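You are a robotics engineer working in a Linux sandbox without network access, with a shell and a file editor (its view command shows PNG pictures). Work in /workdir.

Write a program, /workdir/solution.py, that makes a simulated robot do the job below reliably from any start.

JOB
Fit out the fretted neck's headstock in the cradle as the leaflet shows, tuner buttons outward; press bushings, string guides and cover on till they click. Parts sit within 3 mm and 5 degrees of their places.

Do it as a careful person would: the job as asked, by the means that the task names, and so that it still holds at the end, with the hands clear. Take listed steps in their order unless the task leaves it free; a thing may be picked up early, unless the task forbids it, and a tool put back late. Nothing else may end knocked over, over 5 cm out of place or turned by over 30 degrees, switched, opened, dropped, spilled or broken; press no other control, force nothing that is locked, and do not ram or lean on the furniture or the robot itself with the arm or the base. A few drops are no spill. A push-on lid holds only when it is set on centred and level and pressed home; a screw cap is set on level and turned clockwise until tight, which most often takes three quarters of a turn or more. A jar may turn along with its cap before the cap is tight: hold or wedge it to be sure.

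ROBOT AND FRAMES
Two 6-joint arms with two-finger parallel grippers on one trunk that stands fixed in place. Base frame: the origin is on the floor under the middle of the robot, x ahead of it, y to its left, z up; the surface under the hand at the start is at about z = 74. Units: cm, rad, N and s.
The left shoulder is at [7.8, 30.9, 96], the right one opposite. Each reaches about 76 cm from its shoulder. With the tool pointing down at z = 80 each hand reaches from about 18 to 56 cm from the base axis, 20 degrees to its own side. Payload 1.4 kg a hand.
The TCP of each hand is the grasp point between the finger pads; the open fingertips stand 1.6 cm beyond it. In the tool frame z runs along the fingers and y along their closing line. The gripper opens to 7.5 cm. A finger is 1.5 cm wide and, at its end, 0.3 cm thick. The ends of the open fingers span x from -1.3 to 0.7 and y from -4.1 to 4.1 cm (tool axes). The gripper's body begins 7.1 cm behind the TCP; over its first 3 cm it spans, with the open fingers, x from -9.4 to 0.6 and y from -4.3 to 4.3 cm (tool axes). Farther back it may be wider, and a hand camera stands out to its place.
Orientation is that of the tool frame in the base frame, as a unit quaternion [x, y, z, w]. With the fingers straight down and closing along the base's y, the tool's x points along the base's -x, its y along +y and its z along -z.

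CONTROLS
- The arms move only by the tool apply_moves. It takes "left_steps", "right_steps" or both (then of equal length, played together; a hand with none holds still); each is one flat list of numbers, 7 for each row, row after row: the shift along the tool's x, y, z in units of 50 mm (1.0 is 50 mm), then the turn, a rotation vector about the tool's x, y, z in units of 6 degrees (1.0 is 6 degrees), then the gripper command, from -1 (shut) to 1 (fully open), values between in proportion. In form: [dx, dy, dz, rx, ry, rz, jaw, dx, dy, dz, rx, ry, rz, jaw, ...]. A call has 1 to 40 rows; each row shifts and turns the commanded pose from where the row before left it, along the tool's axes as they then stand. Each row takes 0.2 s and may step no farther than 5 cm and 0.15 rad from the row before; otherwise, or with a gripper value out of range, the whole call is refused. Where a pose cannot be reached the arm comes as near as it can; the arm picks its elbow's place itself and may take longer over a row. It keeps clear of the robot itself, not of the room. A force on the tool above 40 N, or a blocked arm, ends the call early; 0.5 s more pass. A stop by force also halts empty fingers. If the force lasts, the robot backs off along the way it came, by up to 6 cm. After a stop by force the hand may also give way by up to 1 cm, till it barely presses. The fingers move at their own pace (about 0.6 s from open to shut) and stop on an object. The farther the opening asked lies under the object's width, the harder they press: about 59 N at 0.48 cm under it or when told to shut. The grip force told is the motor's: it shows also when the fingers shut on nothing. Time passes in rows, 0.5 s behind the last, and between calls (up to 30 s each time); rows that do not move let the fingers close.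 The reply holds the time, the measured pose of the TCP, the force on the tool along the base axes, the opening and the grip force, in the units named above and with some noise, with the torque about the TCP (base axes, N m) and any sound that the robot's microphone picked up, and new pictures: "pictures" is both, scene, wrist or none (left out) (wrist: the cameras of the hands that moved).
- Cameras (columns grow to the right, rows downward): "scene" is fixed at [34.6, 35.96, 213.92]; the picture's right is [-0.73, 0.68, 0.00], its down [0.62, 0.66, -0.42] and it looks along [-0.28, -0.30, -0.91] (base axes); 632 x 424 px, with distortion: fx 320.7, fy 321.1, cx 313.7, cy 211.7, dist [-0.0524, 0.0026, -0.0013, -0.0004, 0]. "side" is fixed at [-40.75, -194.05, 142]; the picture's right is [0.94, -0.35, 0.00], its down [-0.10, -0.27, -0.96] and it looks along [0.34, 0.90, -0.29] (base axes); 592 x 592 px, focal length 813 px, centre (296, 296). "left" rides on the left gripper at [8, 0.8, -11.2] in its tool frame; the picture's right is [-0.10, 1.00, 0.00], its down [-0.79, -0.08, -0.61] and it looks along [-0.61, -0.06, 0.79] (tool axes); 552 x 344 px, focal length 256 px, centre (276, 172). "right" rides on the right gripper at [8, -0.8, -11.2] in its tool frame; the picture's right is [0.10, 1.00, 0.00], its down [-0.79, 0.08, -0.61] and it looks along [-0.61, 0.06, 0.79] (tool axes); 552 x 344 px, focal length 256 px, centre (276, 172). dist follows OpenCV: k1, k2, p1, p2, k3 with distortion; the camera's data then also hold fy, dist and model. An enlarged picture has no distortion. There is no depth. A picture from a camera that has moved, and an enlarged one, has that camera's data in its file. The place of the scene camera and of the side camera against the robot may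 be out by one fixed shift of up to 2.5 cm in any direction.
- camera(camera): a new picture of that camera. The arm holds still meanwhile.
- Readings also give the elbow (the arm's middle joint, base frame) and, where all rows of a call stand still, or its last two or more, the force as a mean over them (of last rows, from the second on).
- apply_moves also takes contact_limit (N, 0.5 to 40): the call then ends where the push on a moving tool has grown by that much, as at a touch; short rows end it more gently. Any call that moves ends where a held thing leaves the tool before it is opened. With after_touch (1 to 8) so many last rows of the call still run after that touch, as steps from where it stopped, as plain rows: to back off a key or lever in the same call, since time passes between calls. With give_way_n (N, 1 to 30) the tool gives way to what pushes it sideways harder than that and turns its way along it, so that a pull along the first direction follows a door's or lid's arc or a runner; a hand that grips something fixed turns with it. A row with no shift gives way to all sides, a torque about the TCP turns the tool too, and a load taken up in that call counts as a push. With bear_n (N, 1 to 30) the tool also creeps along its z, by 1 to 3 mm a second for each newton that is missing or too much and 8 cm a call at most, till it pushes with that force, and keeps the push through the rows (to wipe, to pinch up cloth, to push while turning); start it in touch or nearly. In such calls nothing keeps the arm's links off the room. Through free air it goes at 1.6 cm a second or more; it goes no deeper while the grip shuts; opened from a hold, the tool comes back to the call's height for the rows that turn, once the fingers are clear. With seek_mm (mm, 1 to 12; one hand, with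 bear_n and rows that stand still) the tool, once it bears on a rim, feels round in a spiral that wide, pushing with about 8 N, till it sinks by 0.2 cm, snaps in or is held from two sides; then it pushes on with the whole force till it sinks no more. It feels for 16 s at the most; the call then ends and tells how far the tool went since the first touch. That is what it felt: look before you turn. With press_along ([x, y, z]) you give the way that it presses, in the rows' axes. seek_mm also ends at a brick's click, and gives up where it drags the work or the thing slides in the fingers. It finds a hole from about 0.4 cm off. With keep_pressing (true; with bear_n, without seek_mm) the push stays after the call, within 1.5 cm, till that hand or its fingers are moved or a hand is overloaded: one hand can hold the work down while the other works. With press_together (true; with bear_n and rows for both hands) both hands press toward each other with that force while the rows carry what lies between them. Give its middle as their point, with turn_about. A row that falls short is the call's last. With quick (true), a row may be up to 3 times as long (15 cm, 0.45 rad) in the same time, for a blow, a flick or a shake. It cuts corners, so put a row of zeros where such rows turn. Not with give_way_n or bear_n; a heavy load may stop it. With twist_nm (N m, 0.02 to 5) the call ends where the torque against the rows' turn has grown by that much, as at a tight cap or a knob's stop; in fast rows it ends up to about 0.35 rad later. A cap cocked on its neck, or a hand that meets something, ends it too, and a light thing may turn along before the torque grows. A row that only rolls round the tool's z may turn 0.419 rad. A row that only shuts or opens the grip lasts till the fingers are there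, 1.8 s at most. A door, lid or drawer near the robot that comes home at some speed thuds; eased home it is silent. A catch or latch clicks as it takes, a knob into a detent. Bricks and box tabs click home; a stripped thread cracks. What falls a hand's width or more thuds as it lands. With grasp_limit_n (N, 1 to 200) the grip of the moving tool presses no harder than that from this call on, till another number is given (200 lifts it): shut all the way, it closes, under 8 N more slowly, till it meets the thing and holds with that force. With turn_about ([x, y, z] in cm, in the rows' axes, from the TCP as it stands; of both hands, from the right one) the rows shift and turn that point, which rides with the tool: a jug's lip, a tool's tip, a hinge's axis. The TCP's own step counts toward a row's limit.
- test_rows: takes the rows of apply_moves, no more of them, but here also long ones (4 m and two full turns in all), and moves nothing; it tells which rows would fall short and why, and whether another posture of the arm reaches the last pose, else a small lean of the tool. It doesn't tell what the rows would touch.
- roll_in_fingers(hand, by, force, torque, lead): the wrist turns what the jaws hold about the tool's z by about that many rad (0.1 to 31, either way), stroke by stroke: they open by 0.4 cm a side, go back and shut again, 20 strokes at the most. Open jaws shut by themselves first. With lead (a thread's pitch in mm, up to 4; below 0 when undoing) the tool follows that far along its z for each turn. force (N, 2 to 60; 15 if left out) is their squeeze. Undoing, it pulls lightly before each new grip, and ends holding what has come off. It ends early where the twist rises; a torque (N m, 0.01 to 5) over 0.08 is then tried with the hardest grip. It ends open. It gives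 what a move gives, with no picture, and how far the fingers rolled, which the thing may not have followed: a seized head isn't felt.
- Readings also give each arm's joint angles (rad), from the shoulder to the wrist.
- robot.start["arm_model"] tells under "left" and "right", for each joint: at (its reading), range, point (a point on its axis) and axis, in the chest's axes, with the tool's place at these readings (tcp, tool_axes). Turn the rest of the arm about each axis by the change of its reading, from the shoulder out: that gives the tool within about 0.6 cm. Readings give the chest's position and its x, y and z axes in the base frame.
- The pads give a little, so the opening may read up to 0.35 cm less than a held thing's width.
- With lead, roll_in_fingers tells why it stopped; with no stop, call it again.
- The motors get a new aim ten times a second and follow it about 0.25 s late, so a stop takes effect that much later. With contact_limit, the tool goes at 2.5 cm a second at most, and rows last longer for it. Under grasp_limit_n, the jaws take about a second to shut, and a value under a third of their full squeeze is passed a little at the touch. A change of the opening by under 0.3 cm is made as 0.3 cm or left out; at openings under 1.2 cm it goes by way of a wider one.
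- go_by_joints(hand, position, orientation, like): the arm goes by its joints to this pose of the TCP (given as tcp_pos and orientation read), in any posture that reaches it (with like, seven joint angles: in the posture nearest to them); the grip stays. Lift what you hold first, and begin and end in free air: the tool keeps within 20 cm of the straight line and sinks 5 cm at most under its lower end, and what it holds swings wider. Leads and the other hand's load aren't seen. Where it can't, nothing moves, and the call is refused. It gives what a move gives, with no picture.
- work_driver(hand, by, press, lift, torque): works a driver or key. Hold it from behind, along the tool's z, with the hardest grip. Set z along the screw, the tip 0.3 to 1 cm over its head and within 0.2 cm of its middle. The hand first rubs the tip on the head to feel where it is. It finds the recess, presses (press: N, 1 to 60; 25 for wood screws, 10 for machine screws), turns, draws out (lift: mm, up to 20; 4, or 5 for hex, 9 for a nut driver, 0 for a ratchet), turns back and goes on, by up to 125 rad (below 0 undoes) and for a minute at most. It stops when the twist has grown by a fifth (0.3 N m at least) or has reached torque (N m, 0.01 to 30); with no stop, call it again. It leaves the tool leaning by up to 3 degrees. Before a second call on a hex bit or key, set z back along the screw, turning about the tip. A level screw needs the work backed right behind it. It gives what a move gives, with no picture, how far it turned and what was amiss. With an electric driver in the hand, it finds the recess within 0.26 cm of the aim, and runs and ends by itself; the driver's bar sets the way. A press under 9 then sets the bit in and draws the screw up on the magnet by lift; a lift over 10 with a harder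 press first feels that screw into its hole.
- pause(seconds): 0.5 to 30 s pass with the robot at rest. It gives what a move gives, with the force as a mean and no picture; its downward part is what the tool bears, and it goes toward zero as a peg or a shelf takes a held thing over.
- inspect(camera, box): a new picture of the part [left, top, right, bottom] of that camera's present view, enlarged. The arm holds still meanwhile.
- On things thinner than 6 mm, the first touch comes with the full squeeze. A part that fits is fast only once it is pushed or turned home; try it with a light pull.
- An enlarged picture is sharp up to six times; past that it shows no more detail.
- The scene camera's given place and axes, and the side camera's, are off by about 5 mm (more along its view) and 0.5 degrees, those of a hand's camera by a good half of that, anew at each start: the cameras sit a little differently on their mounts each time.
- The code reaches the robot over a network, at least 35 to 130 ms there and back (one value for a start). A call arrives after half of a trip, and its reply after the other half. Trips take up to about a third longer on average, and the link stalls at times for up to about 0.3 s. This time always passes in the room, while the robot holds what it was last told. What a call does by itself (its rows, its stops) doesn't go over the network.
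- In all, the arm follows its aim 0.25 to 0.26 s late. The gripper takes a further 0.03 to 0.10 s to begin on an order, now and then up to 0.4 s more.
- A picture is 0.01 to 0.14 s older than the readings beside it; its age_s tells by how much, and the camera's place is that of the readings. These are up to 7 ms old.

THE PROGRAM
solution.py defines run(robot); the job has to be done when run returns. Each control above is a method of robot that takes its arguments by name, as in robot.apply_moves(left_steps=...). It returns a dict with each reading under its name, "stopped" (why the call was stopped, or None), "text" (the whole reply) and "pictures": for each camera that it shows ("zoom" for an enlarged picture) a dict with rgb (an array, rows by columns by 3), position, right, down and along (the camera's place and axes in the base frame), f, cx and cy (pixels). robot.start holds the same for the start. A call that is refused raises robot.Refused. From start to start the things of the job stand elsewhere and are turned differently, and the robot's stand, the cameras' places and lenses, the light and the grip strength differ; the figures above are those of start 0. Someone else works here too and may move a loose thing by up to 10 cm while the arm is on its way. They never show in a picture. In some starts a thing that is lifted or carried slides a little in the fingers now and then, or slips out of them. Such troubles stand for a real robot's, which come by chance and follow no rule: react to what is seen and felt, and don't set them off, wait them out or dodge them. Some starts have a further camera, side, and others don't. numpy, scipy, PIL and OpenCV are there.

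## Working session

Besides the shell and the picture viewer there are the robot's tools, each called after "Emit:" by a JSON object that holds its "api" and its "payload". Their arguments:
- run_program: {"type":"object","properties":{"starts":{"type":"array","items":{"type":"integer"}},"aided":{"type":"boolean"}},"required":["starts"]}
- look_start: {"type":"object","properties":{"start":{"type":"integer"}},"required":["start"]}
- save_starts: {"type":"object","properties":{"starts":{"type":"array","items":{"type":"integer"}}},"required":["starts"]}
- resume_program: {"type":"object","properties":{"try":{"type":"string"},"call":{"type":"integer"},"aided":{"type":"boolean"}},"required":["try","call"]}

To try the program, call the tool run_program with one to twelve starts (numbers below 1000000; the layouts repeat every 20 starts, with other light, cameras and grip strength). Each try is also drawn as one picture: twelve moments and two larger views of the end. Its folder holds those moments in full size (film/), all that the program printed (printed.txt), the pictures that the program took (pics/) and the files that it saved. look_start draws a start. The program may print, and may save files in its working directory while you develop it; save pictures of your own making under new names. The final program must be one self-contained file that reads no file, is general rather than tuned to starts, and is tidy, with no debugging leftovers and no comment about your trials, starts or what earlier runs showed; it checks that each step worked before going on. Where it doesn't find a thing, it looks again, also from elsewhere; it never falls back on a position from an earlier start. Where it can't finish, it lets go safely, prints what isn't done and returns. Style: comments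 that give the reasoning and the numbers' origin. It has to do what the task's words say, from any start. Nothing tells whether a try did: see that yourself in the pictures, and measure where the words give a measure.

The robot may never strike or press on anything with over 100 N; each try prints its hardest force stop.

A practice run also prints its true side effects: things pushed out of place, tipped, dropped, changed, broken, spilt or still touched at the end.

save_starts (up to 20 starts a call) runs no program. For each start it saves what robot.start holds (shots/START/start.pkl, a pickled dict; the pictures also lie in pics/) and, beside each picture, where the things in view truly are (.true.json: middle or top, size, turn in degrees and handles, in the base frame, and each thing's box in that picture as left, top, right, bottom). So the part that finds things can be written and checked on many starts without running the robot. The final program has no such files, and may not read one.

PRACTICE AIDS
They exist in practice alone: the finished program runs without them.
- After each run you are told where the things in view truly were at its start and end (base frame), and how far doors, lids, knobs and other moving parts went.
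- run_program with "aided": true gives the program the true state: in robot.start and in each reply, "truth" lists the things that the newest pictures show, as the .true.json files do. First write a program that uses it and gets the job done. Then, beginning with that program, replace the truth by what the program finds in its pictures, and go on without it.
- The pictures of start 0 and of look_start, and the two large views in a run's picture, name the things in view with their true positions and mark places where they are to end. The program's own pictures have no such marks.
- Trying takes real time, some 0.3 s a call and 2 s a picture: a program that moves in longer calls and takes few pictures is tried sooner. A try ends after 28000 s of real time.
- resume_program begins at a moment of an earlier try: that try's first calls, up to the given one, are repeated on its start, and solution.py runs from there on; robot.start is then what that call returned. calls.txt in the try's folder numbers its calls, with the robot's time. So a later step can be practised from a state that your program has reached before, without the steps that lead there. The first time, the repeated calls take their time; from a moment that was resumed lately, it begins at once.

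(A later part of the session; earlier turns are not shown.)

```bash
cd /workdir && ls && wc src/* && cat src/1_maths.py src/2_shapes.py
```

```text
an.py
an2.py
ba0.py
ba1.pkl
ba1.py
body.py
build.sh
cams0.pkl
dev
em.py
lay.py
meas.py
mont.py
pics
rect.py
runs
shots
solution.py
src
start0
tri.py
v
   99   373  2511 src/1_maths.py
  296  1778 14751 src/2_shapes.py
  208  1479 11329 src/3_vision.py
  298  2010 16304 src/4_arm.py
  319  1858 15233 src/5_scene.py
 1220  7498 60128 total
"""Fit out a guitar headstock: machine heads, neck, bushings, string guides, cover and nut.

The fits leave about half a millimetre, while the arms' readings are out by a centimetre.  So the
program keeps a model of the bench, fits it to the edges in the hand cameras' pictures, and learns
the arms' errors along with the places of the things in one Kalman filter.  One hand works; the
other watches from the side, which gives the depth that a single camera lacks.

Units are cm, rad and N.  Poses are 4 x 4 matrices; a twist is (shift, rotation vector).
"""
import functools
import re

import cv2
import numpy as np
from scipy.spatial import ConvexHull
from scipy.spatial.transform import Rotation

DEG = np.pi / 180
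UP = np.array([0.0, 0.0, 1.0])
norm = np.linalg.norm


class Setback(Exception):
    """A step did not work; it can be tried again after a fresh look."""


# ------------------------------------------------------------------------------------ poses

def rot(vector):
    return cv2.Rodrigues(np.asarray(vector, float))[0]


def unrot(R):
    return cv2.Rodrigues(R)[0].ravel()


def pose(R, p):
    T = np.eye(4)
    T[:3, :3], T[:3, 3] = R, p
    return T


def at(x, y, z, yaw=0.0):
    return pose(rot([0, 0, yaw]), [x, y, z])


def twist(x):
    return pose(rot(x[3:]), x[:3])


def untwist(T):
    return np.concatenate([T[:3, 3], unrot(T[:3, :3])])


def inv(T):
    return pose(T[:3, :3].T, -T[:3, :3].T @ T[:3, 3])


def apply(T, points):
    return np.asarray(points, float) @ T[:3, :3].T + T[:3, 3]


def raised(T, height):
    return pose(T[:3, :3], T[:3, 3] + height * UP)


def adjoint(T):
    """Matrix that carries a twist from the frame T into T's parent frame."""
    x, y, z = T[:3, 3]
    A = np.zeros((6, 6))
    A[:3, :3] = A[3:, 3:] = T[:3, :3]
    A[:3, 3:] = np.array([[0, -z, y], [z, 0, -x], [-y, x, 0]]) @ T[:3, :3]
    return A


def unit(v):
    return v / max(norm(v), 1e-9)


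def angle(a, b):
    return np.arccos(np.clip(unit(a) @ unit(b), -1, 1))


def bearing(v):
    return np.arctan2(v[1], v[0])


def swing(a, b):
    """Shortest rotation that takes direction a to direction b."""
    axis = np.cross(a, b)
    if norm(axis) < 1e-6:
        axis = np.cross(a, [1, 0, 0] if abs(unit(a)[0]) < 0.9 else [0, 1, 0])
    return rot(unit(axis) * angle(a, b))


def tool_axes(yaw, pitch):
    """Fingers down, leaning by pitch toward the heading yaw; the camera trails behind them."""
    return rot([0, 0, yaw]) @ rot([0, -pitch, 0]) @ np.diag([-1.0, 1.0, -1.0])


# ----------------------------------------------------------------------------------- shapes

class Solid:
    """A convex body.  If it has a finish, its outline is looked for in pictures."""

    def __init__(self, corners, finish=None):
        self.corners, self.finish = np.asarray(corners, float), finish
        planes = ConvexHull(self.corners).equations
        planes = planes[np.unique(planes.round(3), axis=0, return_index=True)[1]]
        self.normals, self.offsets = planes[:, :3], planes[:, 3]
        self.middle = (self.corners.min(0) + self.corners.max(0)) / 2
        self.radius = norm(self.corners - self.middle, axis=1).max()

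    def distance(self, points):
        """Never more than the true distance; negative inside."""
        return (points @ self.normals.T + self.offsets).max(1)

    def hides(self, points, eye, grow):
        """Which points have this body, grown by that much, between them and the eye."""
        hidden = np.zeros(len(points), bool)
        rays, toward = points - eye, self.middle - eye
        miss = toward @ toward - (rays @ toward) ** 2 / (rays * rays).sum(1)
        near = np.flatnonzero(miss < (self.radius + abs(grow)) ** 2)
        if len(near):
            start = points[near] @ self.normals.T + self.offsets - grow
            slope = self.normals @ eye + self.offsets - grow - start
            cross = -start / np.where(slope == 0, 1e-12, slope)
            enter = np.where(slope < 0, cross, 0).max(1, initial=0)
            hidden[near] = enter < np.where(slope >= 0, cross, 1).min(1, initial=1)
        return hidden

    def skin(self):
        """Points along the edges, close enough that no finger slips between them."""
        step = np.clip(self.radius / 5, 0.25, 2.0)
        faces = self.corners[ConvexHull(self.corners).simplices]
        ends = np.concatenate([faces[:, [0, 1]], faces[:, [1, 2]], faces[:, [2, 0]]])
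        points = np.vstack([np.linspace(a, b, 2 + int(norm(b - a) / step)) for a, b in ends])
        return points[np.unique((points / step).round(), axis=0, return_index=True)[1]]


class Shape:
    """Convex solids, and the creases on them that show as edges (n x 2 x 3)."""

    def __init__(self, solids, creases=()):
        self.solids = list(solids)
        ends = np.concatenate([np.zeros((0, 2, 3)), *creases]).reshape(-1, 3)
        self.creases = np.arange(len(ends)).reshape(-1, 2)
        self.corners = np.vstack([ends] + [s.corners for s in self.solids])
        self.middle = (self.corners.min(0) + self.corners.max(0)) / 2
        self.radius = norm(self.corners - self.middle, axis=1).max()

    def skin(self):
        return np.vstack([s.skin() for s in self.solids])

    def distance(self, points, limit):
        """Least distance of the points from this shape, up to the limit."""
        for solid in self.solids:
            near = points[((points - solid.middle) ** 2).sum(1) < (solid.radius + max(limit, 0)) ** 2]
            if len(near):
                limit = min(limit, solid.distance(near).min())
        return limit


def gap(a, pose_a, b, pose_b, limit):
    """Room between two shapes, up to the limit."""
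    T = inv(pose_b) @ pose_a
    if norm(apply(T, a.middle) - b.middle) > a.radius + b.radius + limit:
        return limit
    limit = b.distance(apply(T, a.skin), limit)
    return a.distance(apply(inv(T), b.skin), limit)


def ring(radius, z, x=0.0, y=0.0, sides=24):
    a = np.arange(sides) * 2 * np.pi / sides
    return np.c_[x + radius * np.cos(a), y + radius * np.sin(a), np.full(sides, z)]


def lathe(*profile, sides=24):
    return np.vstack([ring(r, z, sides=sides) for r, z in profile])


def box(xs, ys, zs, rounding=0.0):
    corners = np.array([[x, y, z] for x in xs for y in ys for z in zs], float)
    if not rounding:
        return corners
    octant = np.array([[1, 0, 0], [0, 1, 0], [0, 0, 1], [1, 1, 0], [1, 0, 1], [0, 1, 1], [1, 1, 1]])
    octant = octant / norm(octant, axis=1)[:, None] - 1
    return np.vstack([c + rounding * octant * np.sign(c - corners.mean(0)) for c in corners])


def level(outline, z):
    return np.c_[np.asarray(outline, float), np.full(len(outline), z)]


def oblong(xs, ys, z):
    return level([(xs[0], ys[0]), (xs[1], ys[0]), (xs[1], ys[1]), (xs[0], ys[1])], z)


def line(points):
    points = np.asarray(points, float)
    return np.stack([points[:-1], points[1:]], 1)


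def loop(points):
    return line(np.vstack([points, points[:1]]))


def span(middle, half):
    return middle - half, middle + half


# All sizes below are measured from close-up pictures of the parts.  The frames of the cradle and
# of the neck have their origin under the middle pair of posts, with x toward the headstock's tip.
BENCH_Z = 74.0
PITCH, ROW = 3.8, 2.4
POSTS = [(i * PITCH, j * ROW) for j in (-1, 1) for i in (-1, 0, 1)]

BOARD_TOP, BOARD_HALF, BOARD_END, BOARD_LENGTH = 1.8, 6.6, 9.7, 69.0
PLATE_TOP, PLATE_BACK, PLATE_FRONT, PLATE_HALF, POCKET_HALF = 2.3, -6.9, 7.2, 6.2, 1.06
SADDLE_BACK, SADDLE_FRONT, SADDLE_GAP, SADDLE_HALF, SADDLE_TOP = -55.2, -49.3, 2.85, 4.4, 4.25
TUNER_HALF, TUNER_HEIGHT = 1.0, 1.1


def cradle_shape():
    board_x, board_y = (BOARD_END - BOARD_LENGTH, BOARD_END), span(0, BOARD_HALF)
    plate_x, plate_y, plate_z = (PLATE_BACK, PLATE_FRONT), span(0, PLATE_HALF), (BOARD_TOP, PLATE_TOP)
    saddle_x, floor = (SADDLE_BACK, SADDLE_FRONT), BOARD_TOP + TUNER_HEIGHT
    # The plate is a lattice of bars round the pockets, so that their floors count as seen.
    cuts_x = np.r_[PLATE_BACK, np.ravel([span(i * PITCH, POCKET_HALF) for i in (-1, 0, 1)]), PLATE_FRONT]
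    cuts_y = np.r_[-PLATE_HALF, span(-ROW, POCKET_HALF), span(ROW, POCKET_HALF), PLATE_HALF]
    solids = [box(board_x, board_y, (0, BOARD_TOP)), box(saddle_x, span(0, SADDLE_GAP), (BOARD_TOP, floor))]
    solids += [box(xs, plate_y, plate_z) for xs in cuts_x.reshape(-1, 2)]
    solids += [box(plate_x, ys, plate_z) for ys in cuts_y.reshape(-1, 2)]
    creases = [loop(oblong(span(x, POCKET_HALF), span(y, POCKET_HALF), z)) for x, y in POSTS for z in plate_z]
    creases += [loop(oblong(plate_x, plate_y, z)) for z in plate_z]
    creases += [loop(oblong(board_x, board_y, BOARD_TOP)), loop(oblong(saddle_x, span(0, SADDLE_GAP), floor))]
    for side in (-1, 1):
        inner, lip, outer = side * SADDLE_GAP, side * (SADDLE_GAP + 0.5), side * SADDLE_HALF
        solids.append(np.vstack([box(saddle_x, (inner, outer), (BOARD_TOP, SADDLE_TOP - 0.5)),
                                 oblong(saddle_x, (lip, outer), SADDLE_TOP)]))
        creases += [loop(oblong(saddle_x, (lip, outer), SADDLE_TOP)),
                    loop(oblong(saddle_x, (inner, outer), BOARD_TOP))]
    return Shape(map(Solid, solids), creases)


BLOCK_X, BLOCK_Y, BLOCK_TOP = 19.2, -1.4, 1.35        # its usual place by the cradle
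BLOCK_HALF_X, BLOCK_HALF_Y = 5.2, 7.8
PEG_X, PEG_STEP_X, PEG_Y, PEG_STEP_Y, PEG_RADIUS, PEG_TOP = -0.1, 3.2, 5.55, 3.45, 0.24, 2.3
RAIL_X, RAIL_Y, RAIL_HALF, RAIL_GAP, RAIL_TOP = 1.75, -5.25, 1.55, 0.5, 1.6


def block_shape():
    xs, ys = span(0, BLOCK_HALF_X), span(0, BLOCK_HALF_Y)
    peg = lathe((PEG_RADIUS, BLOCK_TOP), (PEG_RADIUS, PEG_TOP - 0.1), (PEG_RADIUS / 2, PEG_TOP), sides=12)
    solids = [Solid(box(xs, ys, (0, BLOCK_TOP)))]
    solids += [Solid(peg + [PEG_X + i * PEG_STEP_X, PEG_Y - j * PEG_STEP_Y, 0], 'wood')
               for i in (0, 1) for j in (0, 1, 2)]
    solids += [Solid(box(span(RAIL_X, RAIL_HALF), span(y, 0.12), (BLOCK_TOP, RAIL_TOP)), 'wood')
               for y in span(RAIL_Y, RAIL_GAP)]
    holes = [loop(ring(0.25, BLOCK_TOP, PEG_X - PEG_STEP_X, PEG_Y - j * PEG_STEP_Y, 12)) for j in (0, 1)]
    return Shape(solids, [loop(oblong(xs, ys, BLOCK_TOP))] + holes)


HEAD_TOP, HOLE_RADIUS = 1.3, 0.5
GUIDE_X, GUIDE_Y, GUIDE_HOLE = -1.9, 1.2, 0.23
RECESS_X, RECESS_HALF_X, RECESS_HALF_Y = -5.3, 1.15, 0.48
RAMP_FOOT, RAMP_KNEE, RAMP_TOP = -7.85, -9.15, 2.35
SLOT_X, SLOT_HALF, SLOT_FLOOR = -9.95, 0.35, 1.8
FRETBOARD_TOP, NECK_HALF, HEEL_X, HEEL_HALF = 2.4, 2.15, -56.2, 2.75
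HEAD_OUTLINE = [(-7.5, 2.3), (-5.66, 3.98), (5.89, 3.71), (6.53, 1.0), (7.88, -1.21), (5.32, -3.67),
                (-5.66, -3.98), (-7.5, -2.3)]


def neck_shape():
    across, (back, front) = span(0, NECK_HALF), span(SLOT_X, SLOT_HALF)
    board = [(back, NECK_HALF), (HEEL_X, HEEL_HALF), (HEEL_X, -HEEL_HALF), (back, -NECK_HALF)]
    solids = [np.vstack([level(HEAD_OUTLINE, 0), level(HEAD_OUTLINE, HEAD_TOP)]),
              np.vstack([box((front, RAMP_FOOT), across, (0, HEAD_TOP)), oblong((front, RAMP_KNEE), across, RAMP_TOP)]),
              box((back, front), across, (0, SLOT_FLOOR)),
              np.vstack([level(board, 0.8), level(board, FRETBOARD_TOP)]),
              box((HEEL_X, HEEL_X + 8), span(0, HEEL_HALF - 0.1), (0, 0.8))]
    creases = [loop(ring(HOLE_RADIUS, HEAD_TOP, x, y)) for x, y in POSTS]
    creases += [loop(ring(GUIDE_HOLE, HEAD_TOP, GUIDE_X, y, 16)) for y in span(0, GUIDE_Y)]
    creases += [loop(oblong(span(RECESS_X, RECESS_HALF_X), span(0, RECESS_HALF_Y), HEAD_TOP)),
                line(level(HEAD_OUTLINE, HEAD_TOP)), loop(level(board, FRETBOARD_TOP)),
                loop(oblong((front, RAMP_KNEE), across, RAMP_TOP))]
    creases += [line([(x, -NECK_HALF, z), (x, NECK_HALF, z)])
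                for x, z in ((back, SLOT_FLOOR), (front, SLOT_FLOOR), (RAMP_FOOT, HEAD_TOP))]
    return Shape(map(Solid, solids), creases)


COLLAR_RADIUS, COLLAR_TOP, POST_RADIUS, POST_KNEE, POST_TIP, POST_TOP = 0.45, 1.45, 0.3, 3.55, 0.2, 3.8
SHAFT_RADIUS, SHAFT_Z, BUTTON_HALF, BUTTON_NEAR, BUTTON_FAR, BUTTON_THICK = 0.21, 0.72, 0.9, 2.2, 3.4, 0.3


def tuner_shape():
    """A machine head: origin under the post, button toward +y."""
    shaft = lathe((SHAFT_RADIUS, TUNER_HALF - 0.05), (SHAFT_RADIUS, BUTTON_NEAR + 0.1), sides=12)
    return Shape([
        Solid(box(span(0, TUNER_HALF), span(0, TUNER_HALF), (0, TUNER_HEIGHT), 0.12), 'gold'),
        Solid(lathe((COLLAR_RADIUS, TUNER_HEIGHT - 0.05), (COLLAR_RADIUS, COLLAR_TOP - 0.1),
                    (POST_RADIUS, COLLAR_TOP), sides=16), 'gold'),
        Solid(lathe((POST_RADIUS, COLLAR_TOP - 0.05), (POST_RADIUS, POST_KNEE), (POST_TIP, POST_TOP)), 'steel'),
        Solid(shaft[:, [0, 2, 1]] + SHAFT_Z * UP, 'gold'),
        Solid(box(span(0, BUTTON_HALF), (BUTTON_NEAR, BUTTON_FAR), span(SHAFT_Z, BUTTON_THICK), 0.25), 'pale')])


SLEEVE_RADIUS, SLEEVE_TOP, FLANGE_RADIUS, FLANGE_KNEE = 0.45, 0.75, 0.75, 1.05
BUSHING_RIM, BUSHING_TOP, BORE_RADIUS = 0.62, 1.2, 0.33


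def bushing_shape():
    return Shape([Solid(lathe((SLEEVE_RADIUS, 0), (SLEEVE_RADIUS, SLEEVE_TOP + 0.05)), 'gold'),
                  Solid(lathe((FLANGE_RADIUS, SLEEVE_TOP), (FLANGE_RADIUS, FLANGE_KNEE),
                              (BUSHING_RIM, BUSHING_TOP), sides=32), 'gold')],
                 [loop(ring(BORE_RADIUS, z)) for z in (0, BUSHING_TOP)] + [loop(ring(BUSHING_RIM, BUSHING_TOP))])


PIN_RADIUS, PIN_TOP, STEP_RADIUS, STEP_TOP = 0.19, 0.75, 0.39, 1.05
KNOB_RADIUS, KNOB_KNEE, KNOB_RIM, KNOB_TOP = 0.59, 1.55, 0.45, 1.72


def guide_shape():
    return Shape([Solid(lathe((PIN_RADIUS / 2, 0), (PIN_RADIUS, 0.15), (PIN_RADIUS, PIN_TOP + 0.05), sides=16), 'steel'),
                  Solid(lathe((STEP_RADIUS, PIN_TOP), (STEP_RADIUS, STEP_TOP + 0.05)), 'steel'),
                  Solid(lathe((KNOB_RADIUS, STEP_TOP), (KNOB_RADIUS, KNOB_KNEE), (KNOB_RIM, KNOB_TOP), sides=32), 'steel')],
                 [loop(ring(KNOB_RIM, KNOB_TOP)), loop(ring(KNOB_RADIUS, KNOB_KNEE))])


TAB_HALF_X, TAB_HALF_Y, TAB_TOP, COVER_HALF_X, COVER_HALF_Y, COVER_TOP = 1.08, 0.4, 0.67, 1.7, 0.95, 1.2


def cover_shape():
    layers = []
    for inset, z in ((0, TAB_TOP), (0, COVER_TOP - 0.17), (0.05, COVER_TOP - 0.05), (0.17, COVER_TOP)):
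        disc = ring(COVER_HALF_Y - inset, z, sides=32)
        layers += [disc[disc[:, 0] * side > -0.01] + [side * (COVER_HALF_X - COVER_HALF_Y), 0, 0] for side in (-1, 1)]
    return Shape([Solid(box(span(0, TAB_HALF_X), span(0, TAB_HALF_Y), (0, TAB_TOP + 0.05), 0.05), 'pale'),
                  Solid(np.vstack(layers), 'pale')])


NUT_HALF_X, NUT_HALF_Y, NUT_TOP, GROOVE_STEP = 0.3, 2.15, 1.15, 0.7


def nut_shape():
    return Shape([Solid(box(span(0, NUT_HALF_X), span(0, NUT_HALF_Y), (0, NUT_TOP), 0.06), 'pale')])


# A finger's cross-sections from the tip back: tool z, x of the front and back edges, thickness.
FINGER = [(1.6, 0.6, -0.45, 0.25), (0.0, 0.62, -1.9, 0.6), (-2.0, 0.64, -3.8, 1.2), (-4.5, 0.64, -6.6, 2.2),
          (-7.1, 0.64, -9.4, 3.0)]
TIP_Z, TIP_FRONT, TIP_BACK = FINGER[0][:3]


def finger_shape(side):
    """One finger, with its pad in the plane y = 0."""
    cuts = np.array([oblong((back, front), (0, side * thick), z) for z, front, back, thick in FINGER])
    creases = [loop(cuts[0])] + [line(cuts[:3, corner]) for corner in (0, 2, 3)]
    return Shape([Solid(cuts[i:i + 2].reshape(-1, 3)) for i in range(len(cuts) - 1)], creases)


def rest_on_hull(shape, balance):
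    """The ways a shape can lie on a flat top: its poses, with the point of balance over the origin."""
    hull = ConvexHull(shape.corners)
    found = []
    for plane in sorted(hull.equations, key=lambda e: -(e[:3] @ balance + e[3])):
        T = pose(swing(plane[:3], -UP), [0, 0, -plane[3]])
        T[:2, 3] -= apply(T, balance)[:2]
        corners = apply(T, shape.corners)
        feet = corners[corners[:, 2] < 0.01, :2]
        try:
            steady = ConvexHull(feet).equations[:, 2].max() < -0.1
        except Exception:
            continue
        if steady and all(angle(T[2, :3], other[2, :3]) > 8 * DEG for other in found):
            found.append(T)
    return found


CRADLE, BLOCK, NECK = cradle_shape(), block_shape(), neck_shape()
FINGERS = {side: finger_shape(side) for side in (-1, 1)}
# The gripper's body, its motor and the camera on its stalk, each 0.6 cm larger than it is.
HAND_BODY = Shape(map(Solid, [box((-10, 1.2), span(0, 5.6), (-10.7, -6.6)), box((-8.2, -0.6), span(0, 3.8), (-18, -10)),
                              box((-1, 10.6), span(0, 2.6), (-14.5, -9.6))]))
GRIPPER = Shape(HAND_BODY.solids[:1])
# What stands round the cradle, in its frame, each 1 cm larger than it is: the window sill that
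# overhangs the heel end, the leaflet on its stand, and the wall.
ROOM = Shape(map(Solid, [box((-75, -17.8), (-30, -6.2), (18.5, 25.5)),
                         np.vstack([oblong((-14.5, 30), (-30, -10), 0), oblong((-14.5, 30), (-30, -20), 30)]),
                         box((-75, 50), (-40, -24.5), (0, 60))]))
BENCH_X, BENCH_Y = (-62.0, 33.7), (-10.8, 25.8)       # the part of the top that is open from above
# The robot's own platform and mast, in the base frame.
TRUNK = Shape(map(Solid, [box((-14, 13), span(0, 44), (80, 89.5)), box((-8, 3), span(0, 5), (89, 150))]))
```

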